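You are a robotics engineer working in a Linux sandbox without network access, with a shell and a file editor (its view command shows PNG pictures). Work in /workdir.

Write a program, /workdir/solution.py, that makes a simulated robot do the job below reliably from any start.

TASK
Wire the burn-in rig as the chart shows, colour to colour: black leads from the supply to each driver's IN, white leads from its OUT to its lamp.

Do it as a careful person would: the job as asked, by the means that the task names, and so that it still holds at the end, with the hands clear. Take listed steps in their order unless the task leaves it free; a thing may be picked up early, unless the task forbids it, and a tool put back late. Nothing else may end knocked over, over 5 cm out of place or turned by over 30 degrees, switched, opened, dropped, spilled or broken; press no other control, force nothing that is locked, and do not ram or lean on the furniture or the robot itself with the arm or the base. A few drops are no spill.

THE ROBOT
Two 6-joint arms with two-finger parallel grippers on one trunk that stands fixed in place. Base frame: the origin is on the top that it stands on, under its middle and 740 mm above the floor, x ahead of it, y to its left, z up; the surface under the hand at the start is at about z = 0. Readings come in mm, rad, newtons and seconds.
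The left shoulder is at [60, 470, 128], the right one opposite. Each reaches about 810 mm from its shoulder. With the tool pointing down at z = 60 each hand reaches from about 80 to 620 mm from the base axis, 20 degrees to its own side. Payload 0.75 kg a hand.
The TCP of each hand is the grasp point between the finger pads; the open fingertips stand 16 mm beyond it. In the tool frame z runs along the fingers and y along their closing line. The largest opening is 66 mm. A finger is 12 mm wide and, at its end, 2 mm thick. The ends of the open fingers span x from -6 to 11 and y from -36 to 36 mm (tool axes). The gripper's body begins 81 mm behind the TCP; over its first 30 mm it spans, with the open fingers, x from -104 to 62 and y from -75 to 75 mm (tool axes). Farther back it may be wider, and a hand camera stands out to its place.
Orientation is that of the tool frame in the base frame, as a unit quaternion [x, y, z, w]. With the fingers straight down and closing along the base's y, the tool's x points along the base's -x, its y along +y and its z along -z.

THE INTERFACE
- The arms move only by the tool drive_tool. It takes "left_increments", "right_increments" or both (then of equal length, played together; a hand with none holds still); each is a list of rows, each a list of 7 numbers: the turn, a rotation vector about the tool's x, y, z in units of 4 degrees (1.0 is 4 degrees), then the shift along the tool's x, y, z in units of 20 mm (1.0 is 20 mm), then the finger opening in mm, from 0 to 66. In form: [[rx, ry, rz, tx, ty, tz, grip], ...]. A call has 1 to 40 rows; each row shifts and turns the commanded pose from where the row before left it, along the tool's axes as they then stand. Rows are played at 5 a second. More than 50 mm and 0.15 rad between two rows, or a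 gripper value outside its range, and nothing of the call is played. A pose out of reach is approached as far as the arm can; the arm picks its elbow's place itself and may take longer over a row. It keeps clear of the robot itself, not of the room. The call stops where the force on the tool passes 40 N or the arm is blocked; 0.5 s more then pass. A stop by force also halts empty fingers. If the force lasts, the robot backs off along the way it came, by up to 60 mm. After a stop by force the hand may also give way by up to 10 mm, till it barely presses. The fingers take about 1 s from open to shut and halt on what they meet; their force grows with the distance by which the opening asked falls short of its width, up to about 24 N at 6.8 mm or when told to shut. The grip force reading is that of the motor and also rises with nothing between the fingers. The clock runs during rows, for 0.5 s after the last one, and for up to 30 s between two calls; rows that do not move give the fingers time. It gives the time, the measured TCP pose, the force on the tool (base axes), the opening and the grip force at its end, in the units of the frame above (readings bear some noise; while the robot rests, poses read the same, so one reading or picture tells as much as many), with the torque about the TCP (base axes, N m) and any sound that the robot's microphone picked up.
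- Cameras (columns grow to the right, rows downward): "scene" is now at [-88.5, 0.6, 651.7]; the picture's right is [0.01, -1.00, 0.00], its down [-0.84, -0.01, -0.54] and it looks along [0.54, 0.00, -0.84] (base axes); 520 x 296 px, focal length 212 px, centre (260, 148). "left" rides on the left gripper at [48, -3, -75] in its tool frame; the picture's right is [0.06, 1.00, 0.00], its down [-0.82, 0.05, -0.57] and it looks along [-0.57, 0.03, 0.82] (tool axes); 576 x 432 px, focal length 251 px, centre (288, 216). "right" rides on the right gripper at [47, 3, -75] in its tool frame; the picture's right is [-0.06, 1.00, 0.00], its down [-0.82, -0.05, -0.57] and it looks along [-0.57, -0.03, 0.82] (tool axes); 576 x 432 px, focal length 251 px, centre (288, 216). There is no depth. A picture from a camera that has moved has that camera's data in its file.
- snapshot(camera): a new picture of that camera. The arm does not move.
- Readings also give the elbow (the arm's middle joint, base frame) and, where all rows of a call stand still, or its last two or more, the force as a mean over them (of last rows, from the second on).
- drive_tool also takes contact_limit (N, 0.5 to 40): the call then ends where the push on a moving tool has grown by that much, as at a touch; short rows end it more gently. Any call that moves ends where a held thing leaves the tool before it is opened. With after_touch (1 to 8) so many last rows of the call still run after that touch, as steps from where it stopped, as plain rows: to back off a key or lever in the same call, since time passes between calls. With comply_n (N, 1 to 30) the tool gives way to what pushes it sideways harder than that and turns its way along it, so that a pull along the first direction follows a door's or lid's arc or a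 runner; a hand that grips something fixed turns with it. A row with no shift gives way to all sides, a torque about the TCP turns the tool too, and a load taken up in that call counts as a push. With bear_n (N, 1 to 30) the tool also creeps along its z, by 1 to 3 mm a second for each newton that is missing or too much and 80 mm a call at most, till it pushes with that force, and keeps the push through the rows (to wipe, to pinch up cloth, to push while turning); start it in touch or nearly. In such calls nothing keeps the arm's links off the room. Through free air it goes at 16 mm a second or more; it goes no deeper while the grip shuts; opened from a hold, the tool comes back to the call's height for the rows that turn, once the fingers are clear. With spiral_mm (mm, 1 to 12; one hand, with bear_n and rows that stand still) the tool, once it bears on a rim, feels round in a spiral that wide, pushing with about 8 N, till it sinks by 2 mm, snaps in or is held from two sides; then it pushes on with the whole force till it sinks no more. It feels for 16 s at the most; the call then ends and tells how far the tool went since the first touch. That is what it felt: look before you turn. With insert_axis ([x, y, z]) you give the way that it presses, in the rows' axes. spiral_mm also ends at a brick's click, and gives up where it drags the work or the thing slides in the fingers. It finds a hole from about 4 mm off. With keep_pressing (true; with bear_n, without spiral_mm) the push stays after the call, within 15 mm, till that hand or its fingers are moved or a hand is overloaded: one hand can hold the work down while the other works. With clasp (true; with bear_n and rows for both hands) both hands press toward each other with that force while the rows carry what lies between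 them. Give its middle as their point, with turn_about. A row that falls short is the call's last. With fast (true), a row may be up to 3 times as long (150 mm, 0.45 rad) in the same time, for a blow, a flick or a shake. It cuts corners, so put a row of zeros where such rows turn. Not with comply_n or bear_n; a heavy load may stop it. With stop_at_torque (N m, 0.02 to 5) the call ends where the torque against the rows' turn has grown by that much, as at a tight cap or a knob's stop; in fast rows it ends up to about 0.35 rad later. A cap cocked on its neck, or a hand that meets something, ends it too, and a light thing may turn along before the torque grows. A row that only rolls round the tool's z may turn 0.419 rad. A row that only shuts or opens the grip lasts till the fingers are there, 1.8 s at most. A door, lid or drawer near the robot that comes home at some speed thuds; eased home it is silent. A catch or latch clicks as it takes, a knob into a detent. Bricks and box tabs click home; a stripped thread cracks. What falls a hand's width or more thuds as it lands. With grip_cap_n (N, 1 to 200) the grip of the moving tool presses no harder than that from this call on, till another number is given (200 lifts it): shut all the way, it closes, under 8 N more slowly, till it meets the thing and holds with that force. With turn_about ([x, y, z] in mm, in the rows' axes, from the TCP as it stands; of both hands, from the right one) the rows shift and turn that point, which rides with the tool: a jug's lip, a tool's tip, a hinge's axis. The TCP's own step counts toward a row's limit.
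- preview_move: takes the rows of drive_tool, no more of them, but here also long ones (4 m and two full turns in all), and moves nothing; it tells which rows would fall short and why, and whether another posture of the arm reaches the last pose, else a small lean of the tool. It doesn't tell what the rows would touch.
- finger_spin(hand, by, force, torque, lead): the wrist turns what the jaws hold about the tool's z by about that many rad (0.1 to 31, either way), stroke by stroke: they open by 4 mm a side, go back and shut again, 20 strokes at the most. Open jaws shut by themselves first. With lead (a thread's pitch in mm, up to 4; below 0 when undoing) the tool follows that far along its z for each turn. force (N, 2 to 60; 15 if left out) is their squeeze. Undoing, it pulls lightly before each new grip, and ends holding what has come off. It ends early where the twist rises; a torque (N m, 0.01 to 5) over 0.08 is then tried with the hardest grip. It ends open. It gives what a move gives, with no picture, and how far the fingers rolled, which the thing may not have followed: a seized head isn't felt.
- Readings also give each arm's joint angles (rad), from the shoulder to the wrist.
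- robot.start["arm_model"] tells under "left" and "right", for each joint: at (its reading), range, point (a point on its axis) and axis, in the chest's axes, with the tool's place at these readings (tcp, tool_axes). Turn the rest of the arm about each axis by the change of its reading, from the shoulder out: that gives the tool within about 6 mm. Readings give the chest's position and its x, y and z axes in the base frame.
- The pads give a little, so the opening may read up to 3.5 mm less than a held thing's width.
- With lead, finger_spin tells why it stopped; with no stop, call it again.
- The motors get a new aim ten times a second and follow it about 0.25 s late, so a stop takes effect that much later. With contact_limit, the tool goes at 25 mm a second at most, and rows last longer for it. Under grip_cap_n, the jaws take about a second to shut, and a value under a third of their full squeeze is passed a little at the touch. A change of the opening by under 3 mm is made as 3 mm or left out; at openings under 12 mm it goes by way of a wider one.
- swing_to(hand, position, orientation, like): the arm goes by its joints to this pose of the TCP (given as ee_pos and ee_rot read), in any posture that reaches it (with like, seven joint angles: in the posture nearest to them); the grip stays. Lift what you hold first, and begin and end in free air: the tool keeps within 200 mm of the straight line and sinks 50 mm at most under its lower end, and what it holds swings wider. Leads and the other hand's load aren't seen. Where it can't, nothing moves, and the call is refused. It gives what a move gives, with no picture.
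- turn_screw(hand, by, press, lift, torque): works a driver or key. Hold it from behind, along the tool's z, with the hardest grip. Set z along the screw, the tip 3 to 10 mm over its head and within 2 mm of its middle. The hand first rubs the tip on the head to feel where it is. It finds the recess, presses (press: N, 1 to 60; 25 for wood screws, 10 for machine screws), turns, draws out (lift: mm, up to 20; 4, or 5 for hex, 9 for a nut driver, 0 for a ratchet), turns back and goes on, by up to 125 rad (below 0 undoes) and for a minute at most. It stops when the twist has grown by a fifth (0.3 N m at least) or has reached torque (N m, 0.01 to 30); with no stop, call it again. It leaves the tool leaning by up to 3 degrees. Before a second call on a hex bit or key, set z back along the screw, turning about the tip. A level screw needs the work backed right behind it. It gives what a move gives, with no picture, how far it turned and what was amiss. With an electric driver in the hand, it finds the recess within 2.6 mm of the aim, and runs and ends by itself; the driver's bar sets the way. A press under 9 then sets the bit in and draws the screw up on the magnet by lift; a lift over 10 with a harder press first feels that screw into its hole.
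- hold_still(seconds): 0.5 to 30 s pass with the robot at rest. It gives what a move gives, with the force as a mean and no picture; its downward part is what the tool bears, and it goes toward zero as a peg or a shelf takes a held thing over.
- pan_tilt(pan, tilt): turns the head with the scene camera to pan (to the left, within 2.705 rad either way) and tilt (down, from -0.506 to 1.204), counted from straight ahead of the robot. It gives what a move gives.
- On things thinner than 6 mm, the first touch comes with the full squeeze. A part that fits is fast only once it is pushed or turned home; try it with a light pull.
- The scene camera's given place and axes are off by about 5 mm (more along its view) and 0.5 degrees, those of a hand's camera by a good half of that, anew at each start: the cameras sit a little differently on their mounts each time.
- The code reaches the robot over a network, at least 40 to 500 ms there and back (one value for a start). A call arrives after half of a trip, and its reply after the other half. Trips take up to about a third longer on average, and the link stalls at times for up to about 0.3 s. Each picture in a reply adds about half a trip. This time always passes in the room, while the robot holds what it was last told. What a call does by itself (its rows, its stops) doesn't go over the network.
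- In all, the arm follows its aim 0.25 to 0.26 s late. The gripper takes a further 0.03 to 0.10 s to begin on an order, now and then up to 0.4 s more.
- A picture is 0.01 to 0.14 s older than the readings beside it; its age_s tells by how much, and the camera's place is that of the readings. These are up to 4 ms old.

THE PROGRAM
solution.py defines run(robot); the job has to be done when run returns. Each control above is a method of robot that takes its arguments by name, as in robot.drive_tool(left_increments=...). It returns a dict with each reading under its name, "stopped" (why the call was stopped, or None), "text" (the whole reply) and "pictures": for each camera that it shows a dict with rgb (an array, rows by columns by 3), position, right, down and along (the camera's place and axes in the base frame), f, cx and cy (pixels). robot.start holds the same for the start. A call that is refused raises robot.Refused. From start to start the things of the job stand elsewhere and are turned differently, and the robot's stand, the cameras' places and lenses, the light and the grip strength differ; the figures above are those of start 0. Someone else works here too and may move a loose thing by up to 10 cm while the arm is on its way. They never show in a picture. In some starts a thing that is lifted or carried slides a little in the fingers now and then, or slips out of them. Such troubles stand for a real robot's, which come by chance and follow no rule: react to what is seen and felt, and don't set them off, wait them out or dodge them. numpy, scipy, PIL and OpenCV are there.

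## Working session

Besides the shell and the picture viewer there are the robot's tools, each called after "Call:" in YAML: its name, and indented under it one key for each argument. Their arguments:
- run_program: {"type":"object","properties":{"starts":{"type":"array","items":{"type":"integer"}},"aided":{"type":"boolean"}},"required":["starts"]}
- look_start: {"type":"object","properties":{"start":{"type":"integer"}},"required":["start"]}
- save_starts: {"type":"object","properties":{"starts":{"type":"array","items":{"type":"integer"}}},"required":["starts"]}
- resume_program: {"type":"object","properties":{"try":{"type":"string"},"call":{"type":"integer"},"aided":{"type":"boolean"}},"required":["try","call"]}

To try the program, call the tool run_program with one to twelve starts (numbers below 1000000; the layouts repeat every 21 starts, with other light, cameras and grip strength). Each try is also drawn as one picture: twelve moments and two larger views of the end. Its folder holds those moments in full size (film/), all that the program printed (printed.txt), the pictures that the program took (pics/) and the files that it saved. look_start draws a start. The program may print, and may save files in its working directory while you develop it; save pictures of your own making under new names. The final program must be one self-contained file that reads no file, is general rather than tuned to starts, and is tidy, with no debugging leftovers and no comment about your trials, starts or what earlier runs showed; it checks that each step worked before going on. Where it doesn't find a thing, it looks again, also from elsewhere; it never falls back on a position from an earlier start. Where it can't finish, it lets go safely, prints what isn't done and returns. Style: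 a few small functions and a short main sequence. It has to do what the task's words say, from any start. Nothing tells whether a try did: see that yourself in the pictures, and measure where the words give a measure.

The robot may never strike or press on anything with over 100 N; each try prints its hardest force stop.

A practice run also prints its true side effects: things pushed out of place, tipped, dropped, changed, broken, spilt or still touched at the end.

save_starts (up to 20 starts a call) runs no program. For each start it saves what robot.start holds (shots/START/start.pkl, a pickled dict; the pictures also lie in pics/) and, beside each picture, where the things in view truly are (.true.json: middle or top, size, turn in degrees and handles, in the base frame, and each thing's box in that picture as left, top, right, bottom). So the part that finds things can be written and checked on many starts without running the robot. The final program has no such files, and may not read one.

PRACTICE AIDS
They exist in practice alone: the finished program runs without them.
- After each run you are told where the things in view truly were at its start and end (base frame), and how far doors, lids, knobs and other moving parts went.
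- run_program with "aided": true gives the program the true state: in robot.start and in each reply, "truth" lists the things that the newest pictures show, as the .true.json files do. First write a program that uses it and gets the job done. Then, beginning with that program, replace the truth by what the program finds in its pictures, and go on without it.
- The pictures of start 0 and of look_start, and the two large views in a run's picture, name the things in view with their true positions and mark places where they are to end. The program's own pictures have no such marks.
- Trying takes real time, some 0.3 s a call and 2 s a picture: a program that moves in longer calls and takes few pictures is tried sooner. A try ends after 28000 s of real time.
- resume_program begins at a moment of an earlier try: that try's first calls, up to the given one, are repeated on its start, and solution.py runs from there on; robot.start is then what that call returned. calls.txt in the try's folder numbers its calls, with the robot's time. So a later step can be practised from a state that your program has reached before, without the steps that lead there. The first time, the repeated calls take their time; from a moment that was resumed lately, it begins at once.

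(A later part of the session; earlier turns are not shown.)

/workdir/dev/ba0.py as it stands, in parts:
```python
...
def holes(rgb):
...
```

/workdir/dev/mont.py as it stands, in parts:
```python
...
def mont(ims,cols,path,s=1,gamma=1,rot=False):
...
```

```bash
cd /workdir; cat > dev/core.py <<'E'
import cv2
import numpy as np
from scipy.optimize import least_squares
from scipy.spatial.transform import Rotation

SOCKET_Y = np.array([403, 319, 249, 207, 159, 117, 63, 21, -21, -63, -117, -159, -207, -249, -319, -403.])
SOCKET_Z = 34.0
HUES = {"red": 0, "yellow": 48, "green": 140, "blue": 220}
MOVING = [0, 1, 3, 4, 5, 6]


def spin(vector):
    return cv2.Rodrigues(np.asarray(vector, float))[0]


def turn_of(matrix):
    return Rotation.from_matrix(matrix).as_rotvec()


def frame(position, rotation=np.eye(3)):
    out = np.eye(4)
    out[:3, :3], out[:3, 3] = rotation, position
    return out


def nudge(six):
    return frame(six[:3], spin(six[3:]))


def carry(pose, points):
    return np.asarray(points, float) @ pose[:3, :3].T + pose[:3, 3]


def heading(yaw, pitch=0.0, roll=0.0):
    """Axes with x along a compass direction, pitched up and rolled by so many degrees."""
    return Rotation.from_euler("ZYX", [yaw, -pitch, roll], degrees=True).as_matrix()


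def hand_down(position, yaw=0.0, pitch=0.0, roll=0.0):
    return frame(position, heading(yaw, pitch, roll) @ np.diag([-1.0, 1.0, -1.0]))


def unit(v):
    return v / np.linalg.norm(v, axis=-1, keepdims=True)


class View:
    def __init__(self, picture, pose=None):
        self.rgb, self.f = picture["rgb"], picture["f"]
        self.centre = np.array([picture["cx"], picture["cy"]]) - 0.5
        self.given = frame(picture["position"], np.column_stack([picture["right"], picture["down"], picture["along"]]))
        self.pose = self.given if pose is None else pose

    def pixels(self, points):
        local = (np.asarray(points, float) - self.pose[:3, 3]) @ self.pose[:3, :3]
        return local[..., :2] / np.maximum(local[..., 2:], 1e-3) * self.f + self.centre

    def rays(self, pixels):
        flat = (np.asarray(pixels, float) - self.centre) / self.f
        return unit(np.concatenate([flat, np.ones_like(flat[..., :1])], -1)) @ self.pose[:3, :3].T


def sample(image, pixels, outside=0):
    pixels = np.asarray(pixels, np.float32)
    grid = pixels.reshape(-1, pixels.shape[-2], 2)
    out = cv2.remap(image, grid, None, cv2.INTER_LINEAR, borderValue=(outside,) * 4)
    return out.reshape(pixels.shape[:-1] + image.shape[2:])


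class Arm:
    LAG_UP = np.radians([0.2, 0.55, 0.5, 0.28, 0.3, 0.42])
    LAG_DOWN = np.radians([-0.22, -1.6, -0.25, -0.24, -0.35, -0.15])

    def __init__(self, robot, side):
        self.robot, self.side = robot, side
        model = robot.start["arm_model"][side]
        self.axes = unit(np.array(model["axis"], float)[MOVING])
        chest = np.array(robot.start["chest position"])
        self.points = np.array(model["point"])[MOVING] + chest
        self.zero = np.array(model["at"])[MOVING]
        self.limits = np.array(model["range"])[MOVING]
        self.tool = frame(model["tcp"] + chest, Rotation.from_matrix(np.array(model["tool_axes"]).T).as_matrix())
        self.offsets, self.mount_error = np.zeros(6), np.zeros(6)
        self.take(robot.start)
        self.mount = np.linalg.inv(self.read) @ View(robot.start["pictures"][side]).given
        self.aim, self.grip = self.read, 66.0

    def take(self, reply):
        self.reply = reply
        self.read = frame(reply[self.side + "_ee_pos"], Rotation.from_quat(reply[self.side + "_ee_rot"]).as_matrix())
        self.joints = np.array(reply[self.side + "_joint angles"])[MOVING]
        self.gap = reply[self.side + "_finger_gap"]
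        self.force = np.array(reply[self.side + "_wrist_force"])
        return reply

    def forward(self, joints, with_jacobian=False):
        pose, screws = np.eye(4), []
        for axis, point, angle in zip(self.axes, self.points, joints - self.zero):
            screws.append((pose[:3, :3] @ axis, carry(pose, point)))
            turn = spin(axis * angle)
            pose = pose @ frame(point - turn @ point, turn)
        pose = pose @ self.tool
        if not with_jacobian:
            return pose
        axes, points = np.array(screws).transpose(1, 0, 2)
        return pose, np.hstack([np.cross(axes, pose[:3, 3] - points), axes]).T

    def inverse(self, pose, seed):
        joints = np.array(seed, float)
        for _ in range(40):
            now, jacobian = self.forward(joints, True)
            error = np.r_[pose[:3, 3] - now[:3, 3], cv2.Rodrigues(pose[:3, :3] @ now[:3, :3].T)[0].ravel()]
            step = np.linalg.lstsq(jacobian, error, rcond=None)[0]
            joints += step * min(1.0, 0.4 / (np.abs(step).max() + 1e-12))
            if np.abs(step).max() < 1e-4:
                return joints
        return None

    def corrected(self, read, joints):
        return self.forward(joints + self.offsets) @ np.linalg.inv(self.forward(joints)) @ read

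    @property
    def pose(self):
        return self.corrected(self.read, self.joints)

    def locate(self, view):
        view.pose = self.corrected(view.given, view.joints) @ nudge(self.mount_error)
        view.tool = self.corrected(view.given @ np.linalg.inv(self.mount), view.joints)
        return view

    def look(self):
        view = View(self.robot.snapshot(camera=self.side)["pictures"][self.side])
        view.joints, view.gap = self.joints, self.gap
        return self.locate(view)

    def drive(self, aims, rest=0, **options):
        rows = []
        for aim in aims:
            step = np.linalg.inv(self.aim) @ aim
            turn = turn_of(step[:3, :3])
            count = int(max(np.linalg.norm(step[:3, 3]) / 45, np.linalg.norm(turn) / 0.14)) + 1
            for k in range(count):
                shift = spin(-turn * k / count) @ step[:3, 3] / count
                rows.append([*np.degrees(turn) / count / 4, *shift / 20, self.grip])
            self.aim = aim
        rows = np.array(rows + [[0, 0, 0, 0, 0, 0, self.grip]] * rest, float).tolist()
        for first in range(0, len(rows), 40):
            reply = self.take(self.robot.drive_tool(**{self.side + "_increments": rows[first:first + 40]}, **options))
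            if reply["stopped"]:
                break
        return reply

    def move(self, goal, step=35.0, rest=1, **options):
        """Straight to a true pose, leading each joint by the lag that its friction causes."""
        start = self.pose
        turn = turn_of(goal[:3, :3] @ start[:3, :3].T)
        shift = goal[:3, 3] - start[:3, 3]
        count = int(max(np.linalg.norm(shift) / step, np.linalg.norm(turn) / 0.12)) + 1
        joints, aims = self.joints + self.offsets, []
        misfit = np.linalg.inv(self.read) @ self.forward(self.joints)
        side = np.zeros(6)
        for k in range(1, count + 1):
            way = frame(start[:3, 3] + shift * k / count, spin(turn * k / count) @ start[:3, :3])
            following = self.inverse(way @ misfit, joints)
            if following is None:
                raise ValueError("out of reach")
            side = np.clip(side + (following - joints) / np.radians(0.12), -1, 1)
            lead = (self.LAG_UP + self.LAG_DOWN + side * (self.LAG_UP - self.LAG_DOWN)) / 2
            aims.append(self.forward(following - self.offsets + lead))
            joints = following
        return self.drive(aims, rest, **options)

    def settle(self, goal, tolerance=1.0, tries=6):
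        for _ in range(tries):
            miss = np.linalg.norm(self.pose[:3, 3] - goal[:3, 3])
            if miss < tolerance:
                break
            self.move(goal, step=10)
        return np.linalg.norm(self.pose[:3, 3] - goal[:3, 3])

    def fingers(self, opening, rest=3):
        self.grip = opening
        return self.drive([], rest)


def colour_masks(rgb):
    hsv = cv2.cvtColor(cv2.GaussianBlur(rgb, (0, 0), 0.7).astype(np.float32) / 255, cv2.COLOR_RGB2HSV)
    vivid = (hsv[..., 1] > 0.42) & (hsv[..., 2] > 0.14)
    return {name: (vivid & (np.abs((hsv[..., 0] - hue + 180) % 360 - 180) < 20)).astype(np.uint8)
            for name, hue in HUES.items()}


def find_holes(rgb):
    """Colour of the panel and pixel of each dark, convex spot inside a coloured area."""
    found, value = [], rgb.max(2).astype(float)
    for colour, mask in colour_masks(rgb).items():
        outlines, tree = cv2.findContours(mask, cv2.RETR_CCOMP, cv2.CHAIN_APPROX_NONE)
        for outline, links in zip(outlines, tree[0] if outlines else []):
            area = cv2.contourArea(outline)
            if links[3] < 0 or not 12 < area < 1200 or area < 0.9 * cv2.contourArea(cv2.convexHull(outline)):
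                continue
            spot = cv2.drawContours(np.zeros_like(mask), [outline], -1, 1, -1)
            around = np.median(value[cv2.dilate(spot, np.ones((5, 5))) > spot])
            if value[spot > 0].min() < 0.6 * around:
                m = cv2.moments(np.clip(0.8 * around - value, 0, None) * spot)
                found.append((colour, np.array([m["m10"], m["m01"]]) / m["m00"]))
    return found


class Rig:
    def __init__(self, place, colours):
        self.place, self.colours = np.array(place, float), colours

    @property
    def pose(self):
        return frame([*self.place[:2], 0], spin([0, 0, self.place[2]]))

    @property
    def sockets(self):
        return carry(self.pose, [[0, y, SOCKET_Z] for y in SOCKET_Y])


def find_rig(view):
    masks = np.dstack(list(colour_masks(view.rgb).values())).astype(np.float32)
    panel = np.array([[0, y + dy, z] for y in SOCKET_Y for dy in (-11, 11) for z in (20, 46)])
    bare = np.array([[-9, y, 0] for y in SOCKET_Y] + [[0, s * y, 30] for y in (361, 435, 288) for s in (-1, 1)])
    best = (0, None, None)
    for yaw in np.radians(np.arange(-12, 13, 1.5)):
        places = np.stack(np.meshgrid(np.arange(330, 540, 4.0), np.arange(-200, 200, 4.0), 0), -1).reshape(-1, 1, 3)
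        seen = sample(masks, view.pixels(places + np.vstack([panel, bare]) @ spin([0, 0, yaw]).T))
        shares = seen[:, :len(panel)].reshape(len(places), 16, 4, 4).mean(2)
        score = shares.max(2).sum(1) - 0.7 * seen[:, len(panel):].sum((1, 2))
        k = score.argmax()
        if score[k] > best[0]:
            best = (score[k], [*places[k, 0, :2], yaw], [list(HUES)[c] for c in shares[k].argmax(1)])
    return Rig(*best[1:]) if best[0] > 10 else None


def match_holes(view, rig, slack, within):
    """Pairs of socket number and pixel, under the turn of the camera that explains the most holes."""
    if not view.holes:
        return []
    seen = view.rays([pixel for _, pixel in view.holes])
    wanted = unit(rig.sockets - view.pose[:3, 3])
    alike = np.array([[colour == c for c in rig.colours] for colour, _ in view.holes])
    turns = [np.zeros(3)] + [np.cross(seen[i], wanted[j]) for i, j in np.argwhere(alike & (seen @ wanted.T > np.cos(slack)))]
    best = (0, [])
    for turn in turns:
        apart = np.where(alike, np.linalg.norm((seen @ spin(turn).T)[:, None] - wanted, axis=2), 9)
        pairs = [(j, view.holes[apart[:, j].argmin()][1]) for j in range(16) if apart[:, j].min() < within]
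        score = len(pairs) - 3 * np.linalg.norm(turn)
        if score > best[0]:
            best = (score, pairs)
    return best[1]


def fit_calibration(rig, arms, views, slack, within):
    seen = [(arm, view, match_holes(view, rig, slack, within)) for arm in arms for view in views[arm]]
    seen = [(arm, view, *map(np.array, zip(*pairs))) for arm, view, pairs in seen if len(pairs) > 1]
    spread = np.r_[[0.03] * 6, [3] * 3, [0.006] * 3]

    def misfit(values):
        rig.place = values[:3]
        for arm, own in zip(arms, values[3:].reshape(-1, 12)):
            arm.offsets, arm.mount_error = own[:6], own[6:]
        sockets = rig.sockets
        off = [(arm.locate(view).pixels(sockets[numbers]) - pixels).ravel() for arm, view, numbers, pixels in seen]
        return np.concatenate(off + [0.5 * (values[3:].reshape(-1, 12) / spread).ravel()])

    guess = np.concatenate([rig.place] + [np.r_[arm.offsets, arm.mount_error] for arm in arms])
    scale = np.r_[10, 10, 0.02, np.tile(spread, len(arms))]
    fit = least_squares(misfit, guess, loss="cauchy" if slack == 0 else "soft_l1", x_scale=scale, max_nfev=25)
    off = np.abs(misfit(fit.x)[:-12 * len(arms)])
    for arm in arms:
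        for view in views[arm]:
            arm.locate(view)
    return np.median(off), len(off) // 2


def park(arm):
    arm.move(hand_down([250, 420 if arm.side == "left" else -420, 300]))


def survey(robot, arms):
    for arm in arms:
        park(arm)
    robot.pan_tilt(pan=0, tilt=1.0)
    scene = View(robot.snapshot(camera="scene")["pictures"]["scene"])
    rig = find_rig(scene)
    views = {}
    for arm in arms:
        sign = 1 if arm.side == "left" else -1
        views[arm] = []
        for back, along, height, yaw, pitch in ((150, 360, 130, 0, 10), (100, 300, 90, 35, 0), (100, 300, 90, -40, 0),
                                               (70, 230, 100, 0, -15), (220, 200, 70, 10, 30), (90, 130, 80, 40, 0),
                                               (90, 130, 80, -40, 0), (60, 60, 80, 0, 0), (200, 60, 130, 0, 10)):
            spot = carry(rig.pose, [-back, sign * along, height])
            arm.move(hand_down(spot, np.degrees(rig.place[2]) + yaw, pitch), rest=3)
            view = arm.look()
            view.holes = find_holes(view.rgb)
            views[arm].append(view)
        park(arm)
    for slack, within in ((0.2, 0.04), (0.04, 0.015), (0, 0.012)):
        print("calibration", fit_calibration(rig, arms, views, slack, within), rig.place)
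    return rig, scene, views
E
cat > solution.py <<'E'
import sys,pickle,time; sys.path.insert(0,'/workdir/dev')
from core import *
np.set_printoptions(precision=2,suppress=True,linewidth=200)
def run(robot):
    arms=[Arm(robot,'left'),Arm(robot,'right')]
    t=time.time()
    rig,scene,views=survey(robot,arms)
    print(rig.colours,time.time()-t)
    for a in arms: print(np.degrees(a.offsets),a.mount_error*[1,1,1,57,57,57])
    a=arms[0]; pics=[]
    def truth():
        r=robot.snapshot(camera='left'); pics.append(r['pictures']['left']['rgb']); return [t for t in r['truth'] if 'plug' in t['name']]
    P=[t for t in robot.start['truth'] if t['name']=='round plug' and t['centre'][1]>0 and abs(t['yaw'])>90]
    P=min(P,key=lambda t:t['centre'][0]); print(P)
    yaw=P['yaw']+90; c=np.array(P['centre'],float)
    def show(tag,g=None):
        print(tag,'pose',a.pose[:3,3],'err',(a.pose-g)[:3,3] if g is not None else '','F',a.force,'gap',a.gap,a.reply['stopped'],[l for l in a.reply['text'].split('\n') if l.split(':')[0].split(' ')[0].split('_')[0] not in('left','right','chest','head','time')])
    def plug():
        t=min(truth(),key=lambda t:np.linalg.norm(np.array(t['centre'])-a.pose[:3,3])); print('   plug',t['centre'],t['yaw'],t['tilt'],t['foot_top_z'],'in tool',carry(np.linalg.inv(a.pose),t['centre'])); return t
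    a.grip=30
    g=hand_down([*c[:2],80],yaw); a.move(g); show('above',g); plug()
    g=hand_down([*c[:2],30],yaw); a.move(g,step=15); show('low',g); a.settle(g); show('low',g); plug()
    g=hand_down([*c[:2],18],yaw); a.move(g,step=4); show('grasp',g); a.settle(g); show('grasp',g); plug()
    a.fingers(0,6); show('shut',g); plug()
    g=hand_down([*c[:2],80],yaw); a.move(g,step=20); show('lift',g); plug()
    S=rig.sockets[6]; print('socket',S)
    g=hand_down(S+[-70,0,40],0); a.move(g,step=25); show('front',g); t=plug()
    inhand=carry(np.linalg.inv(a.pose),t['centre'])+[-22.5,0,0]
    def at(d): 
        g=hand_down([0,0,0],0); g[:3,3]=S+d-g[:3,:3]@inhand; return g
    for off in ([0,4,0],[0,3,0],[0,2,0],[0,1,0],[0,0,0]):
        off=np.array(off,float)
        g=at(off+[-15,0,0]); a.move(g,step=10); a.settle(g); show('ready %s'%off,g)
        g=at(off+[-4,0,0]); a.move(g,step=3); a.settle(g,.7); show('near',g); plug()
        for d in (0,4,8,12,16):
            g=at(off+[d,0,0]); a.drive([frame([4,0,0])@a.aim],rest=1); show('  push %d'%d,g); plug()
        a.drive([frame([-10,0,0])@a.aim,frame([-20,0,0])@a.aim],rest=1); show('back'); plug()
    pickle.dump(pics,open('pics.pkl','wb'))
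E
```

```text
(no output)
```

Call:
run_program:
  starts: [0]
  aided: true

```text
start 0: the program ran to its end; ended at 195 s after 167 calls; force stops 0; side effects: bi feed3 b is still touched; picture: runs/007_start0/film.png
truly, at the start (base frame, mm): black lead middle [369.0, 313.0, 3.0]; round plug middle [366.0, 469.0, 6.0], turned 0.0 degrees; round plug middle [368.0, 156.0, 6.0], turned -180.0 degrees; black lead middle [337.0, -60.0, 3.0]; round plug middle [381.0, 89.0, 6.0], turned -17.0 degrees; round plug middle [289.0, -209.0, 6.0], turned 163.0 degrees; black lead middle [315.0, 214.0, 3.0]; round plug middle [347.0, 367.0, 6.0], turned -12.0 degrees; round plug middle [281.0, 61.0, 6.0], turned 168.0 degrees; black lead middle [395.0, -129.0, 3.0]; round plug middle [394.0, 27.0, 6.0], turned 0.0 degrees; round plug middle [393.0, -285.0, 6.0], turned 180.0 degrees; white lead middle [80.0, 152.0, 3.0]; flat plug middle [39.0, 333.0, 6.0], turned 12.0 degrees; flat plug middle [115.0, -31.0, 6.0], turned -167.0 degrees; white lead middle [142.0, -76.0, 4.0]
truly, at the end (base frame, mm): black lead middle [369.0, 313.0, 3.0]; round plug middle [366.0, 469.0, 6.0], turned 0.0 degrees; round plug middle [368.0, 156.0, 6.0], turned -180.0 degrees; black lead middle [337.0, -60.0, 3.0]; round plug middle [381.0, 89.0, 6.0], turned -17.0 degrees; round plug middle [289.0, -209.0, 6.0], turned 163.0 degrees; black lead middle [325.0, 213.0, 8.0]; round plug middle [347.0, 361.0, 6.0], turned -18.0 degrees; round plug middle [392.0, 112.0, 25.0], turned -90.0 degrees; black lead middle [395.0, -129.0, 3.0]; round plug middle [394.0, 27.0, 6.0], turned 0.0 degrees; round plug middle [393.0, -285.0, 6.0], turned 180.0 degrees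; white lead middle [80.0, 152.0, 3.0]; flat plug middle [39.0, 333.0, 6.0], turned 12.0 degrees; flat plug middle [115.0, -31.0, 6.0], turned -167.0 degrees; white lead middle [142.0, -76.0, 4.0]
.34  0.45 -0.15] F [ 4.1 -3.4 -1.2] gap 13.1 None []
   plug [392.0, 113.0, 34.0] -90.0 90 [28.0, 40.0] in tool [-1.32  1.41 13.39]
  push 0 pose [390.24 111.74  48.19] err [-4.07  0.64  0.66] F [-6.2  5.5 -2.8] gap 13.1 None []
   plug [392.0, 113.0, 36.0] -90.0 90 [30.0, 42.0] in tool [-1.75  1.23 12.2 ]
  push 4 pose [395.28 111.35  52.46] err [-3.03  0.25  4.93] F [-7.1  8.1 -1.5] gap 13.1 None []
   plug [397.0, 113.0, 40.0] -90.0 90 [33.0, 46.0] in tool [-1.62  1.7  12.47]
  push 8 pose [396.51 109.72  53.43] err [-5.79 -1.38  5.9 ] F [-11.1  10.5  -0.6] gap 13.1 None []
   plug [398.0, 111.0, 41.0] -90.0 90 [34.0, 47.0] in tool [-1.47  1.36 12.42]
  push 12 pose [396.62 108.36  53.28] err [-9.69 -2.74  5.75] F [-14.1  10.8   0.3] gap 13.1 None []
   plug [398.0, 110.0, 40.0] -90.0 90 [34.0, 47.0] in tool [-1.49  1.68 13.27]
  push 16 pose [396.62 106.91  52.44] err [-13.68  -4.18   4.91] F [-18.4  13.1   0. ] gap 13.1 None []
   plug [398.0, 108.0, 40.0] -91.0 89 [33.0, 46.0] in tool [-1.55  1.13 12.42]
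back pose [389.05 111.97  38.36] err  F [ 9.7 -9.3 -2. ] gap 13.1 None []
   plug [390.0, 114.0, 26.0] -90.0 89 [19.0, 32.0] in tool [-1.14  1.83 12.38]
ready [0. 0. 0.] pose [379.71 110.66  47.87] err [0.4  0.56 0.33] F [-3.7  3.3 -2.1] gap 13.1 None []
near pose [390.3  109.92  47.7 ] err [-0.01 -0.17  0.17] F [-4.9  5.5 -2.7] gap 13.1 None []
   plug [391.0, 111.0, 35.0] -90.0 90 [29.0, 41.0] in tool [-0.72  1.09 12.7 ]
  push 0 pose [393.45 108.57  51.8 ] err [-0.85 -1.53  4.27] F [-2.   2.   0.5] gap 13.1 None []
   plug [395.0, 110.0, 39.0] -90.0 90 [33.0, 45.0] in tool [-1.5   1.55 12.79]
  push 4 pose [396.26 108.66  53.49] err [-2.04 -1.43  5.96] F [-8.6  9.3 -1.2] gap 13.1 None []
   plug [398.0, 110.0, 41.0] -90.0 91 [34.0, 47.0] in tool [-1.61  1.49 12.49]
  push 8 pose [396.86 106.5   52.86] err [-5.45 -3.6   5.33] F [-13.5  10.2   0.2] gap 13.1 None []
   plug [398.0, 108.0, 40.0] -90.0 90 [34.0, 46.0] in tool [-1.14  1.64 12.84]
  push 12 pose [396.9  105.27  52.51] err [-9.41 -4.83  4.98] F [-16.6  10.6   0.1] gap 13.1 None []
   plug [398.0, 106.0, 39.0] -91.0 90 [33.0, 46.0] in tool [-1.22  0.85 13.49]
  push 16 pose [397.31 103.71  51.89] err [-12.99  -6.39   4.36] F [-21.7  14.    0.5] gap 13.1 None []
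   plug [398.0, 105.0, 39.0] -91.0 89 [32.0, 45.0] in tool [-0.89  1.38 12.86]
back pose [391.3  110.51  38.15] err  F [ 9.6 -9.6 -1.7] gap 13.1 None []
   plug [392.0, 112.0, 25.0] -90.0 89 [19.0, 32.0] in tool [-0.84  1.33 13.16]
```

```bash
cd /workdir; cat runs/007_start0/printed.txt | cut -c1-220
```

```text
calibration (np.float64(0.13447917457467895), 56) [418.74  48.35   0.  ]
calibration (np.float64(0.13447918780769896), 56) [418.74  48.35   0.  ]
calibration (np.float64(0.12887562102343963), 56) [418.78  48.35   0.  ]
['green', 'red', 'green', 'green', 'red', 'red', 'red', 'green', 'blue', 'yellow', 'yellow', 'yellow', 'blue', 'blue', 'blue', 'yellow'] 31.322681188583374
[-1.14 -0.25  0.27  3.22  0.07 -3.25] [ 1.06 -1.71 -1.15 -0.13  0.05  0.1 ]
[ 0.38  0.58 -0.02 -1.4  -0.31  3.84] [-3.73 -0.2   4.88 -0.05 -0.52 -0.11]
{'name': 'round plug', 'centre': [281.0, 61.0, 6.0], 'size': [14.0, 12.0, 45.0], 'yaw': 168.0, 'tilt': 90, 'foot_top_z': [0.0, 12.0]}
above pose [283.48  61.27  79.08] err [ 2.48  0.27 -0.92] F [-4.3 10.1 -1.3] gap 30.1 None []
   plug [281.0, 61.0, 6.0] 168.0 90 [0.0, 12.0] in tool [-1.25 -2.77 73.06]
low pose [281.93  61.76  30.89] err [0.93 0.76 0.89] F [ 1.6 -2.   3.4] gap 30.1 None []
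low pose [281.28  61.81  29.92] err [ 0.28  0.81 -0.08] F [-0.7  1.4 -0.7] gap 30.1 None []
   plug [281.0, 61.0, 6.0] 168.0 90 [0.0, 12.0] in tool [-0.96 -0.16 23.92]
grasp pose [282.36  61.7   17.51] err [ 1.36  0.7  -0.49] F [0.1 0.2 3. ] gap 30.1 None []
grasp pose [281.96  61.09  18.14] err [0.96 0.09 0.14] F [ 4.9 -8.9 -2. ] gap 30.1 None []
   plug [281.0, 61.0, 6.0] 168.0 90 [0.0, 12.0] in tool [-0.34 -0.98 12.13]
shut pose [282.21  60.71  19.53] err [ 1.21 -0.29  1.53] F [ 1.5 -3.1  0.2] gap 13.1 None []
   plug [282.0, 61.0, 7.0] 168.0 90 [1.0, 13.0] in tool [ 0.24 -0.34 12.53]
lift pose [280.89  62.32  78.32] err [-0.11  1.32 -1.68] F [ 0.5 -1.8 -5.3] gap 13.1 None []
   plug [281.0, 63.0, 65.0] 167.0 90 [59.0, 72.0] in tool [ 0.62 -0.04 13.33]
socket [418.63 111.35  34.  ]
front pose [348.12 110.79  74.53] err [-0.51 -0.56  0.53] F [-0.3 -1.   0.6] gap 13.1 None []
   plug [350.0, 112.0, 61.0] -90.0 90 [55.0, 68.0] in tool [-1.83  1.25 13.53]
ready [0. 4. 0.] pose [379.28 114.8   46.96] err [-0.03  0.7  -0.58] F [ 6.7 -6.7 -0.8] gap 13.1 None []
near pose [390.04 114.73  46.96] err [-0.26  0.63 -0.57] F [-0.9  0.8  1. ] gap 13.1 None []
   plug [392.0, 116.0, 34.0] -91.0 90 [28.0, 40.0] in tool [-1.95  1.23 12.97]
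  push 0 pose [393.19 113.72  51.2 ] err [-1.11 -0.37  3.67] F [-7.8  8.2 -1.2] gap 13.1 None []
   plug [395.0, 115.0, 38.0] -91.0 90 [32.0, 44.0] in tool [-1.76  1.35 13.2 ]
  push 4 pose [396.52 113.31  51.12] err [-1.78 -0.78  3.59] F [-7.   6.3 -0.8] gap 13.1 None []
   plug [398.0, 114.0, 38.0] -91.0 90 [32.0, 44.0] in tool [-1.45  0.79 13.12]
  push 8 pose [397.53 111.96  50.09] err [-4.77 -2.13  2.56] F [-10.3   8.1  -1.3] gap 13.1 None []
   plug [399.0, 113.0, 37.0] -91.0 88 [30.0, 44.0] in tool [-1.52  1.15 13.08]
  push 12 pose [398.97 111.95  50.3 ] err [-7.34 -2.15  2.77] F [-14.5  10.4   0.3] gap 13.1 None []
   plug [400.0, 113.0, 37.0] -91.0 88 [30.0, 44.0] in tool [-1.14  1.09 13.29]
  push 16 pose [399.32 111.67  50.46] err [-10.98  -2.42   2.92] F [-18.8  14.3   1.8] gap 13.1 None []
   plug [401.0, 113.0, 37.0] -90.0 87 [30.0, 44.0] in tool [-1.9   1.32 13.43]
back pose [390.34 115.25  40.98] err  F [ 7.3 -8.  -0.2] gap 13.1 None []
   plug [392.0, 117.0, 28.0] -90.0 89 [21.0, 34.0] in tool [-1.85  1.62 12.97]
ready [0. 3. 0.] pose [379.46 113.74  47.91] err [0.16 0.65 0.38] F [ 4.4 -5.5 -2.9] gap 13.1 None []
near pose [390.38 113.02  47.36] err [ 0.07 -0.07 -0.17] F [ 1.8 -2.4  0.7] gap 13.1 None []
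   plug [392.0, 115.0, 35.0] -90.0 90 [28.0, 41.0] in tool [-1.61  1.96 12.37]
  push 0 pose [392.8  113.84  48.77] err [-1.51  0.74  1.24] F [-6.2  6.7 -0.9] gap 13.1 None []
   plug [394.0, 115.0, 36.0] -90.0 90 [30.0, 42.0] in tool [-1.17  1.19 12.77]
  push 4 pose [396.53 113.54  51.39] err [-1.77  0.44  3.86] F [-8.5  7.8 -1.4] gap 13.1 None []
   plug [398.0, 115.0, 38.0] -90.0 90 [32.0, 44.0] in tool [-1.4   1.55 13.38]
  push 8 pose [397.04 111.77  49.77] err [-5.26 -1.33  2.23] F [-10.8   7.3  -2. ] gap 13.1 None []
   plug [399.0, 113.0, 37.0] -90.0 88 [30.0, 44.0] in tool [-1.99  1.33 12.75]
  push 12 pose [399.24 111.26  50.11] err [-7.07 -1.83  2.58] F [-14.3  10.3  -0.2] gap 13.1 None []
   plug [400.0, 113.0, 37.0] -90.0 88 [30.0, 44.0] in tool [-0.85  1.79 13.1 ]
  push 16 pose [399.53 111.22  50.36] err [-10.77  -1.88   2.83] F [-19.9  14.3   0.8] gap 13.1 None []
   plug [401.0, 113.0, 37.0] -90.0 87 [30.0, 44.0] in tool [-1.68  1.81 13.34]
back pose [390.56 114.95  40.33] err  F [ 6.7 -7.8 -0.4] gap 13.1 None []
   plug [392.0, 117.0, 28.0] -90.0 89 [21.0, 34.0] in tool [-1.59  1.96 12.33]
ready [0. 2. 0.] pose [379.38 112.39  48.01] err [0.08 0.3  0.48] F [-6.6  7.5  0.1] gap 13.1 None []
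near pose [390.16 112.32  47.6 ] err [-0.15  0.22  0.07] F [-2.5  3.6 -1.1] gap 13.1 None []
   plug [391.0, 114.0, 35.0] -90.0 90 [29.0, 41.0] in tool [-0.85  1.64 12.6 ]
  push 0 pose [393.51 109.96  51.4 ] err [-0.79 -2.13  3.87] F [-7.4  8.3 -1.5] gap 13.1 None []
   plug [395.0, 111.0, 39.0] -90.0 90 [32.0, 45.0] in tool [-1.42  1.14 12.4 ]
  push 4 pose [396.35 110.26  52.91] err [-1.95 -1.83  5.38] F [-9.8  9.2 -0.6] gap 13.1 None []
   plug [398.0, 111.0, 40.0] -90.0 90 [34.0, 46.0] in tool [-1.57  0.89 12.91]
  push 8 pose [396.56 108.29  52.38] err [-5.74 -3.81  4.85] F [-13.5   9.7  -1. ] gap 13.1 None []
   plug [398.0, 110.0, 39.0] -91.0 90 [33.0, 46.0] in tool [-1.46  1.86 13.36]
  push 12 pose [396.56 107.42  52.22] err [-9.74 -4.68  4.69] F [-17.2  12.3   0. ] gap 13.1 None []
   plug [398.0, 109.0, 39.0] -91.0 89 [33.0, 46.0] in tool [-1.56  1.68 13.2 ]
  push 16 pose [396.9  105.39  51.49] err [-13.41  -6.71   3.96] F [-21.8  13.4   1. ] gap 13.1 None []
   plug [398.0, 107.0, 39.0] -91.0 89 [32.0, 45.0] in tool [-1.34  1.71 12.46]
back pose [391.7 111.8  38.5] err  F [10.  -9.4 -0.8] gap 13.1 None []
   plug [393.0, 113.0, 26.0] -90.0 89 [19.0, 32.0] in tool [-1.48  1.05 12.49]
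ready [0. 1. 0.] pose [379.14 111.06  46.57] err [-0.16 -0.04 -0.96] F [ 7.5 -9.4 -1. ] gap 13.1 None []
near pose [390.65 111.55  47.38] err [ 0.34  0.45 -0.15] F [ 4.1 -3.4 -1.2] gap 13.1 None []
   plug [392.0, 113.0, 34.0] -90.0 90 [28.0, 40.0] in tool [-1.32  1.41 13.39]
  push 0 pose [390.24 111.74  48.19] err [-4.07  0.64  0.66] F [-6.2  5.5 -2.8] gap 13.1 None []
   plug [392.0, 113.0, 36.0] -90.0 90 [30.0, 42.0] in tool [-1.75  1.23 12.2 ]
  push 4 pose [395.28 111.35  52.46] err [-3.03  0.25  4.93] F [-7.1  8.1 -1.5] gap 13.1 None []
   plug [397.0, 113.0, 40.0] -90.0 90 [33.0, 46.0] in tool [-1.62  1.7  12.47]
  push 8 pose [396.51 109.72  53.43] err [-5.79 -1.38  5.9 ] F [-11.1  10.5  -0.6] gap 13.1 None []
   plug [398.0, 111.0, 41.0] -90.0 90 [34.0, 47.0] in tool [-1.47  1.36 12.42]
  push 12 pose [396.62 108.36  53.28] err [-9.69 -2.74  5.75] F [-14.1  10.8   0.3] gap 13.1 None []
   plug [398.0, 110.0, 40.0] -90.0 90 [34.0, 47.0] in tool [-1.49  1.68 13.27]
  push 16 pose [396.62 106.91  52.44] err [-13.68  -4.18   4.91] F [-18.4  13.1   0. ] gap 13.1 None []
   plug [398.0, 108.0, 40.0] -91.0 89 [33.0, 46.0] in tool [-1.55  1.13 12.42]
back pose [389.05 111.97  38.36] err  F [ 9.7 -9.3 -2. ] gap 13.1 None []
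   plug [390.0, 114.0, 26.0] -90.0 89 [19.0, 32.0] in tool [-1.14  1.83 12.38]
ready [0. 0. 0.] pose [379.71 110.66  47.87] err [0.4  0.56 0.33] F [-3.7  3.3 -2.1] gap 13.1 None []
near pose [390.3  109.92  47.7 ] err [-0.01 -0.17  0.17] F [-4.9  5.5 -2.7] gap 13.1 None []
   plug [391.0, 111.0, 35.0] -90.0 90 [29.0, 41.0] in tool [-0.72  1.09 12.7 ]
  push 0 pose [393.45 108.57  51.8 ] err [-0.85 -1.53  4.27] F [-2.   2.   0.5] gap 13.1 None []
   plug [395.0, 110.0, 39.0] -90.0 90 [33.0, 45.0] in tool [-1.5   1.55 12.79]
  push 4 pose [396.26 108.66  53.49] err [-2.04 -1.43  5.96] F [-8.6  9.3 -1.2] gap 13.1 None []
   plug [398.0, 110.0, 41.0] -90.0 91 [34.0, 47.0] in tool [-1.61  1.49 12.49]
  push 8 pose [396.86 106.5   52.86] err [-5.45 -3.6   5.33] F [-13.5  10.2   0.2] gap 13.1 None []
   plug [398.0, 108.0, 40.0] -90.0 90 [34.0, 46.0] in tool [-1.14  1.64 12.84]
  push 12 pose [396.9  105.27  52.51] err [-9.41 -4.83  4.98] F [-16.6  10.6   0.1] gap 13.1 None []
   plug [398.0, 106.0, 39.0] -91.0 90 [33.0, 46.0] in tool [-1.22  0.85 13.49]
  push 16 pose [397.31 103.71  51.89] err [-12.99  -6.39   4.36] F [-21.7  14.    0.5] gap 13.1 None []
   plug [398.0, 105.0, 39.0] -91.0 89 [32.0, 45.0] in tool [-0.89  1.38 12.86]
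back pose [391.3  110.51  38.15] err  F [ 9.6 -9.6 -1.7] gap 13.1 None []
   plug [392.0, 112.0, 25.0] -90.0 89 [19.0, 32.0] in tool [-0.84  1.33 13.16]
```

```bash
cd /workdir; cat > dev/exp.py <<'E'
import sys,pickle,time
from core import *
np.set_printoptions(precision=1,suppress=True,linewidth=200)
OUT=open('detail.txt','w')
def say(*a): print(*a,file=OUT,flush=True)
def extra(reply): return [l for l in reply['text'].split('\n') if l.split(':')[0].split(' ')[0].split('_')[0] not in('left','right','chest','head','time')]
class X:
    def __init__(s,robot):
        s.robot=robot; s.arms=[Arm(robot,'left'),Arm(robot,'right')]; s.log=[]; s.views=[]
        s.rig,s.scene,s.cal=survey(robot,s.arms); s.a=s.arms[0]
    def show(s,tag,g=None):
        a=s.a; s.log.append((tag,a.side,a.aim.copy(),{k:v for k,v in a.reply.items() if k!='truth'}))
        say(tag,'pose',a.pose[:3,3],'err',(a.pose-g)[:3,3] if g is not None else '','F',a.force,'gap',a.gap,a.reply['stopped'] or '',extra(a.reply) or '')
    def plug(s,tag='',quiet=False):
        a=s.a; r=s.robot.snapshot(camera=a.side); v=View(r['pictures'][a.side]); v.joints,v.gap=a.joints,a.gap; a.locate(v); v.truth=r['truth']; v.tag=tag; v.side=a.side; s.views.append(v)
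        t=min([t for t in r['truth'] if 'plug' in t['name']],key=lambda t:np.linalg.norm(np.array(t['centre'])-a.pose[:3,3])); v.plug=t
        if not quiet: say('      plug',t['centre'],t['yaw'],t['tilt'],'in tool',carry(np.linalg.inv(a.pose),t['centre']))
        return t
    def grasp(s,P,dx=0):
        a=s.a; yaw=P['yaw']+90; c=np.array(P['centre'],float)-heading(yaw)[:,0]*dx; a.grip=30
        g=hand_down([*c[:2],120],yaw); a.move(g); s.plug('above',True)
        g=hand_down([*c[:2],50],yaw); a.move(g,step=15); a.settle(g); s.plug('low',True)
        g=hand_down([*c[:2],18],yaw); a.move(g,step=4); a.settle(g); s.show('grasp',g); s.plug('grasp')
        a.fingers(0,6); s.show('shut',g); s.plug('shut')
        g=hand_down([*c[:2],80],yaw); a.move(g,step=20); s.plug('lift')
    def save(s):
        pickle.dump(dict(log=s.log,views=s.views,cal={a.side:s.cal[a] for a in s.arms},rig=s.rig,scene=s.scene,start=s.robot.start,par={a.side:(a.offsets,a.mount_error) for a in s.arms}),open('log.pkl','wb'))
E
cat > solution.py <<'E'
import sys; sys.path.insert(0,'/workdir/dev')
from exp import *
def run(robot):
    s=X(robot); a=s.a; rig=s.rig
    P=[t for t in robot.start['truth'] if t['name']=='round plug' and t['centre'][1]>0 and abs(t['yaw'])>90]
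    P=min(P,key=lambda t:t['centre'][0]); s.grasp(P)
    S=rig.sockets[6]; say('socket',S)
    g=hand_down(S+[-70,0,40],0); a.move(g,step=25); t=s.plug('front')
    inhand=carry(np.linalg.inv(a.pose),np.array(t['centre'])-[1.2,1.5,0])+[-22.5,0,0]
    def at(d): 
        g=hand_down([0,0,0],0); g[:3,3]=S+d-g[:3,:3]@inhand; return g
    rng=np.random.default_rng(0)
    g=at([-5,0,10]); a.move(g,step=10); a.settle(g)
    g=at([2,0,10]); a.move(g,step=1); s.show('touch',g); base=a.aim
    for k in range(24):
        d=[rng.uniform(4,16),*rng.uniform(-4,4,2)]
        a.drive([frame(d)@base@nudge([0,0,0,*rng.uniform(-.01,.01,3)])],rest=4); s.show('press'); 
        if k%4==0: s.plug('press')
    for off in ([0,0,0],[0,1.5,0],[0,-1.5,0],[0,0,1.5],[0,0,-1.5]):
        off=np.array(off,float)
        g=at(off+[-15,0,0]); a.move(g,step=10); a.settle(g)
        g=at(off+[-3,0,0]); a.move(g,step=2); a.settle(g,.7); s.show('near %s'%off,g); s.plug('near')
        for d in (0,3,6,9,12):
            g=at(off+[d,0,0]); a.move(g,step=1.5); s.show('  push %d'%d,g); s.plug('push')
        g=at(off+[-15,0,0]); a.move(g,step=3); s.show('back',g); t=s.plug('back')
        if t['centre'][0]>395: break
    s.save()
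E
```

```text
(no output)
```

Call:
run_program:
  starts: [0]
  aided: true

```text
start 0: the program ran to its end; ended at 262 s after 195 calls; force stops 0; side effects: bi feed3 b is still touched; picture: runs/008_start0/film.png
truly, at the start (base frame, mm): black lead middle [369.0, 313.0, 3.0]; round plug middle [366.0, 469.0, 6.0], turned 0.0 degrees; round plug middle [368.0, 156.0, 6.0], turned -180.0 degrees; black lead middle [337.0, -60.0, 3.0]; round plug middle [381.0, 89.0, 6.0], turned -17.0 degrees; round plug middle [289.0, -209.0, 6.0], turned 163.0 degrees; black lead middle [315.0, 214.0, 3.0]; round plug middle [347.0, 367.0, 6.0], turned -12.0 degrees; round plug middle [281.0, 61.0, 6.0], turned 168.0 degrees; black lead middle [395.0, -129.0, 3.0]; round plug middle [394.0, 27.0, 6.0], turned 0.0 degrees; round plug middle [393.0, -285.0, 6.0], turned 180.0 degrees; white lead middle [80.0, 152.0, 3.0]; flat plug middle [39.0, 333.0, 6.0], turned 12.0 degrees; flat plug middle [115.0, -31.0, 6.0], turned -167.0 degrees; white lead middle [142.0, -76.0, 4.0]
truly, at the end (base frame, mm): black lead middle [369.0, 313.0, 3.0]; round plug middle [366.0, 469.0, 6.0], turned 0.0 degrees; round plug middle [368.0, 156.0, 6.0], turned -180.0 degrees; black lead middle [337.0, -60.0, 3.0]; round plug middle [381.0, 89.0, 6.0], turned -17.0 degrees; round plug middle [289.0, -209.0, 6.0], turned 163.0 degrees; black lead middle [318.0, 213.0, 9.0]; round plug middle [346.0, 360.0, 6.0], turned -21.0 degrees; round plug middle [382.0, 114.0, 31.0], turned -90.0 degrees; black lead middle [395.0, -129.0, 3.0]; round plug middle [394.0, 27.0, 6.0], turned 0.0 degrees; round plug middle [393.0, -285.0, 6.0], turned 180.0 degrees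; white lead middle [80.0, 152.0, 3.0]; flat plug middle [39.0, 333.0, 6.0], turned 12.0 degrees; flat plug middle [115.0, -31.0, 6.0], turned -167.0 degrees; white lead middle [142.0, -76.0, 4.0]
calibration (np.float64(0.12720113760016716), 54) [418.6  47.9   0. ]
calibration (np.float64(0.127201063470892), 54) [418.6  47.9   0. ]
calibration (np.float64(0.12236639519377945), 54) [418.6  47.8   0. ]
```

```bash
cd /workdir; grep -v "^press" runs/008_start0/detail.txt | cut -c1-160 | sed 's/pose//; s/gap//' | paste -sd' ' | sed 's/   *plug/ | plug/g; s/ \(near\|push\|back\|shut\)/\n\1/g' | tr -s ' '; cd dev; cat > t.py <<'E'
from core import *; import pickle
np.set_printoptions(precision=2,suppress=True,linewidth=200)
D=pickle.load(open('/workdir/runs/008_start0/log.pkl','rb'))
class Rb: start=D['start']
a=Arm(Rb,'left'); E=[];T=[]
for tag,side,aim,r in D['log']:
    if tag!='press': continue
    a.take(r); q=a.inverse(a.read,a.joints); qc=a.inverse(aim,a.joints); _,J=a.forward(q,True)
    tau=-J.T@np.r_[a.force/1000,np.zeros(3)]; tau=tau-J[3:].T@r['left_ft_torque']
    E.append(qc-q);T.append(tau)
E=np.array(E);T=np.array(T)
for j in range(6):
    c=np.polyfit(E[:,j],T[:,j],1); print(j,c,np.std(np.polyval(c,E[:,j])-T[:,j]),np.degrees([E[:,j].min(),E[:,j].max()]))
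E
python3 t.py
```

```text
grasp [281.6 60.5 18.3] err [ 0.6 -0.5 0.3] F [ 0.4 -2.4 3.2] 30.1 | plug [281.0, 61.0, 6.0] 168.0 90 in tool [ 0.3 -0.7 12.3]
shut [281.4 60.7 17.5] err [ 0.4 -0.3 -0.5] F [ 0.1 -3.1 7.8] 13.1 | plug [281.0, 61.0, 6.0] 168.0 90 in tool [ 0.2 -0.4 11.5] | plug [280.0, 63.0, 67.0] 168.0 90 in tool [ 0.2 -1. 11.1] socket [418.5 110.8 34. ] | plug [349.0, 113.0, 63.0] -90.0 90 in tool [-1.5 2.2 11.2] touch [396.2 110.8 53.8] err [-1.6 0.7 -1.3] F [-9.7 8.5 0.1] 13.1 | plug [398.0, 107.0, 38.0] -91.0 88 in tool [-1.6 1.9 11.5] | plug [398.0, 107.0, 30.0] -91.0 88 in tool [-1.7 1.7 11.6] | plug [398.0, 113.0, 28.0] -90.0 88 in tool [-1.9 1.4 11.6] | plug [398.0, 114.0, 28.0] -91.0 88 in tool [-1.8 1.9 11.9] | plug [398.0, 113.0, 29.0] -90.0 87 in tool [-1.8 1.7 11.4] | plug [401.0, 113.0, 37.0] -89.0 88 in tool [-2.1 2.4 11.3]
near [0. 0. 0.] [393.2 110.4 44.9] err [ 0.4 0.3 -0.2] F [ 4.2 -4.9 -1.3] 13.1 | plug [395.0, 112.0, 33.0] -89.0 90 in tool [-1.8 1.5 11.9] 
push 0 [394.1 111.6 43.9] err [-1.6 1.4 -1.3] F [-8. 9.3 0.1] 13.1 | plug [395.0, 113.0, 32.0] -90.0 90 in tool [-1. 1.4 11.9] 
push 3 [396.3 110.9 44.4] err [-2.4 0.8 -0.7] F [-5.7 3.2 2.5] 13.1 | plug [398.0, 113.0, 33.0] -90.0 90 in tool [-1.7 2. 11.4] 
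push 6 [396.4 108.3 42.8] err [-5.4 -1.8 -2.3] F [-14.8 11.4 0.1] 13.1 | plug [398.0, 110.0, 31.0] -90.0 90 in tool [-1.8 1.6 11.8] 
push 9 [396.5 107.6 42.6] err [-8.3 -2.6 -2.5] F [-16.8 11.6 0.7] 13.1 | plug [398.0, 110.0, 31.0] -90.0 89 in tool [-1.7 2.3 11.6] 
push 12 [396.8 106.5 41.7] err [-11. -3.6 -3.5] F [-21.5 12.9 1.8] 13.1 | plug [398.0, 109.0, 30.0] -90.0 89 in tool [-1.4 2.3 11.7]
back [380.3 110.3 43.3] err [-0.5 0.1 -1.9] F [ 9.3 -8.4 -1.2] 13.1 | plug [382.0, 112.0, 32.0] -90.0 90 in tool [-1.7 1.7 11.3]
near [0. 1.5 0. ] [392.5 111.6 45.1] err [-0.3 -0. -0. ] F [-0.9 1.2 -1.9] 13.1 | plug [394.0, 114.0, 33.0] -90.0 92 in tool [-1.5 2.3 12.1] 
push 0 [393.6 112.4 44.9] err [-2.1 0.8 -0.3] F [-6.4 6.1 0.3] 13.1 | plug [395.0, 114.0, 33.0] -90.0 92 in tool [-1.4 1.6 11.9] 
push 3 [396.1 113.8 44.8] err [-2.6 2.2 -0.4] F [-10.3 8.7 0.3] 13.1 | plug [398.0, 116.0, 33.0] -90.0 92 in tool [-1.9 2.1 11.8] 
push 6 [396.5 112.5 43.9] err [-5.2 0.8 -1.2] F [-13.2 9.9 1.2] 13.1 | plug [398.0, 114.0, 32.0] -90.0 91 in tool [-1.6 1.4 11.9] 
push 9 [396.6 110.7 41.5] err [-8.2 -0.9 -3.6] F [-15.4 9.1 1.1] 13.1 | plug [398.0, 112.0, 30.0] -90.0 91 in tool [-1.6 1.2 11.5] 
push 12 [396.6 110.7 41.7] err [-11.1 -0.9 -3.5] F [-17.3 9.5 -0.8] 13.1 | plug [398.0, 112.0, 30.0] -91.0 90 in tool [-1.7 1.2 11.6]
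back [379.8 112.3 44.2] err [-1. 0.7 -1. ] F [ 7.9 -7.9 -0.3] 13.1 | plug [381.0, 114.0, 32.0] -90.0 92 in tool [-1.2 1.6 12.2]
near [ 0. -1.5 0. ] [392.7 108.5 44.5] err [-0. -0.1 -0.6] F [ 0.1 0.1 -0.7] 13.1 | plug [394.0, 110.0, 33.0] -90.0 92 in tool [-1.2 1.5 11.5] 
push 0 [393.9 110.6 45.7] err [-1.9 2. 0.5] F [-7.9 8.2 -0.2] 13.1 | plug [395.0, 112.0, 34.0] -90.0 92 in tool [-1.1 1.3 11.7] 
push 3 [396.6 109.4 45.4] err [-2.1 0.8 0.3] F [-9.2 7.3 3.4] 13.1 | plug [398.0, 111.0, 34.0] -90.0 91 in tool [-1.5 1.6 11.4] 
push 6 [396.6 109.3 45.4] err [-5.1 0.7 0.2] F [-15.7 13.1 2.5] 13.1 | plug [398.0, 111.0, 34.0] -90.0 91 in tool [-1.5 1.6 11.4] 
push 9 [396.8 108.8 45.3] err [-8. 0.2 0.2] F [-22.7 17.6 5.2] 13.1 | plug [398.0, 111.0, 34.0] -89.0 91 in tool [-1.4 2. 11.3] 
push 12 [397.2 108.6 44.7] err [-10.6 -0. -0.5] F [-25.2 20. 6. ] 13.1 | plug [398.0, 111.0, 33.0] -88.0 93 in tool [-1.1 2.2 11.7]
back [380.8 109.3 44.1] err [-0. 0.7 -1.1] F [ 9.2 -9.4 -0.9] 13.1 | plug [382.0, 111.0, 33.0] -88.0 94 in tool [-1.2 1.7 11.1]
near [0. 0. 1.5] [393.4 110.2 46.6] err [ 0.6 0.1 -0. ] F [ 1.9 -2.4 -0.2] 13.1 | plug [395.0, 112.0, 35.0] -89.0 94 in tool [-1.6 1.8 11.6] 
push 0 [394.3 111.2 46.3] err [-1.4 1.1 -0.4] F [-7.6 8.4 -1.3] 13.1 | plug [396.0, 113.0, 35.0] -89.0 94 in tool [-1.6 1.7 11.3] 
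push 3 [396.7 110.7 46. ] err [-2.1 0.6 -0.7] F [-7.6 8.5 -1. ] 13.1 | plug [398.0, 113.0, 34.0] -89.0 94 in tool [-1.3 2.2 12. ] 
push 6 [397.8 110.7 46.2] err [-3.9 0.5 -0.5] F [-10. 7.3 0.4] 13.1 | plug [399.0, 113.0, 35.0] -89.0 94 in tool [-1.3 2.3 11.2] 
push 9 [399.2 110.9 46.1] err [-5.5 0.7 -0.6] F [-11.3 7.5 4.4] 13.1 | plug [400.0, 113.0, 35.0] -89.0 93 in tool [-0.9 2. 11.1] 
push 12 [399.4 110.7 46.2] err [-8.4 0.6 -0.4] F [-21.2 16.2 3.3] 13.1 | plug [401.0, 113.0, 35.0] -89.0 93 in tool [-1.8 2.1 11.2]
back [381.7 111.2 45.8] err [ 0.9 1.1 -0.9] F [ 7.4 -9.2 -1.3] 13.1 | plug [383.0, 113.0, 34.0] -89.0 94 in tool [-1.3 1.7 11.8]
near [ 0. 0. -1.5] [393.1 109.9 43.5] err [ 0.3 -0.2 -0.2] F [-0.3 1.2 -2. ] 13.1 | plug [394.0, 112.0, 32.0] -89.0 94 in tool [-0.9 2.1 11.5] 
push 0 [395.2 111.7 43.7] err [-0.6 1.5 0.1] F [-6.4 6.3 0.1] 13.1 | plug [396.0, 114.0, 32.0] -89.0 94 in tool [-0.8 2.3 11.7] 
push 3 [396.7 111.6 42.1] err [-2.1 1.4 -1.5] F [-8.7 8.9 -0.6] 13.1 | plug [398.0, 113.0, 31.0] -90.0 94 in tool [-1.4 1.4 11.2] 
push 6 [396.5 111.1 41.1] err [-5.2 1. -2.6] F [-10.2 9.9 -1.5] 13.1 | plug [398.0, 113.0, 29.0] -90.0 94 in tool [-1.6 1.7 12.1] 
push 9 [397. 108.4 39.8] err [-7.8 -1.7 -3.9] F [-17.2 12.1 0.3] 13.1 | plug [398.0, 110.0, 28.0] -90.0 93 in tool [-1.2 1.5 11.8] 
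push 12 [397.1 108.3 39.8] err [-10.7 -1.8 -3.9] F [-16.1 9.8 -0.9] 13.1 | plug [398.0, 110.0, 28.0] -90.0 93 in tool [-1.2 1.5 11.8]
back [380.5 111.9 42.7] err [-0.3 1.7 -0.9] F [ 9.1 -9.3 -1.1] 13.1 | plug [382.0, 114.0, 31.0] -90.0 94 in tool [-1.5 2.1 11.7]
0 [156.92   0.  ] 0.4468605616820991 [-1.57 -0.43]
1 [-54.98  -1.77] 2.069701663369601 [-1.85  0.59]
2 [394.3   -0.08] 1.4053250114800129 [-1.23  0.59]
3 [59.59 -0.34] 0.23091232896760416 [-1.35 -0.19]
4 [115.22  -0.3 ] 2.2140313518838157 [-1.56  0.14]
5 [9.41 0.01] 0.04948379077656613 [-1.03  0.48]
```

```bash
cd /workdir/dev; cat > t.py <<'E'
from core import *; import pickle; from mont import *
D=pickle.load(open('/workdir/runs/008_start0/log.pkl','rb'))
V=D['views']; print([(i,v.tag) for i,v in enumerate(V)])
ims=[]
for i in (1,2,3,4,5,12,33,38):
    v=V[i]; im=v.rgb.copy()
    if i>5:
        u=v.pixels(D['rig'].sockets[6]); print(u,v.plug)
    ims.append(im[100:330,200:376])
mont(ims,4,'a.png',s=2.7,gamma=0.6,rot=True)
E
python3 t.py
```

```text
[(0, 'above'), (1, 'low'), (2, 'grasp'), (3, 'shut'), (4, 'lift'), (5, 'front'), (6, 'press'), (7, 'press'), (8, 'press'), (9, 'press'), (10, 'press'), (11, 'press'), (12, 'near'), (13, 'push'), (14, 'push'), (15, 'push'), (16, 'push'), (17, 'push'), (18, 'back'), (19, 'near'), (20, 'push'), (21, 'push'), (22, 'push'), (23, 'push'), (24, 'push'), (25, 'back'), (26, 'near'), (27, 'push'), (28, 'push'), (29, 'push'), (30, 'push'), (31, 'push'), (32, 'back'), (33, 'near'), (34, 'push'), (35, 'push'), (36, 'push'), (37, 'push'), (38, 'push'), (39, 'back'), (40, 'near'), (41, 'push'), (42, 'push'), (43, 'push'), (44, 'push'), (45, 'push'), (46, 'back')]
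[283.91350409 245.20290383] {'name': 'round plug', 'centre': [395.0, 112.0, 33.0], 'size': [14.0, 12.0, 45.0], 'yaw': -89.0, 'tilt': 90, 'foot_top_z': [27.0, 39.0]}
[285.31665859 241.58498719] {'name': 'round plug', 'centre': [395.0, 112.0, 35.0], 'size': [14.0, 12.0, 45.0], 'yaw': -89.0, 'tilt': 94, 'foot_top_z': [28.0, 43.0]}
[284.23744078 233.52189032] {'name': 'round plug', 'centre': [401.0, 113.0, 35.0], 'size': [14.0, 12.0, 45.0], 'yaw': -89.0, 'tilt': 93, 'foot_top_z': [27.0, 42.0]}
```

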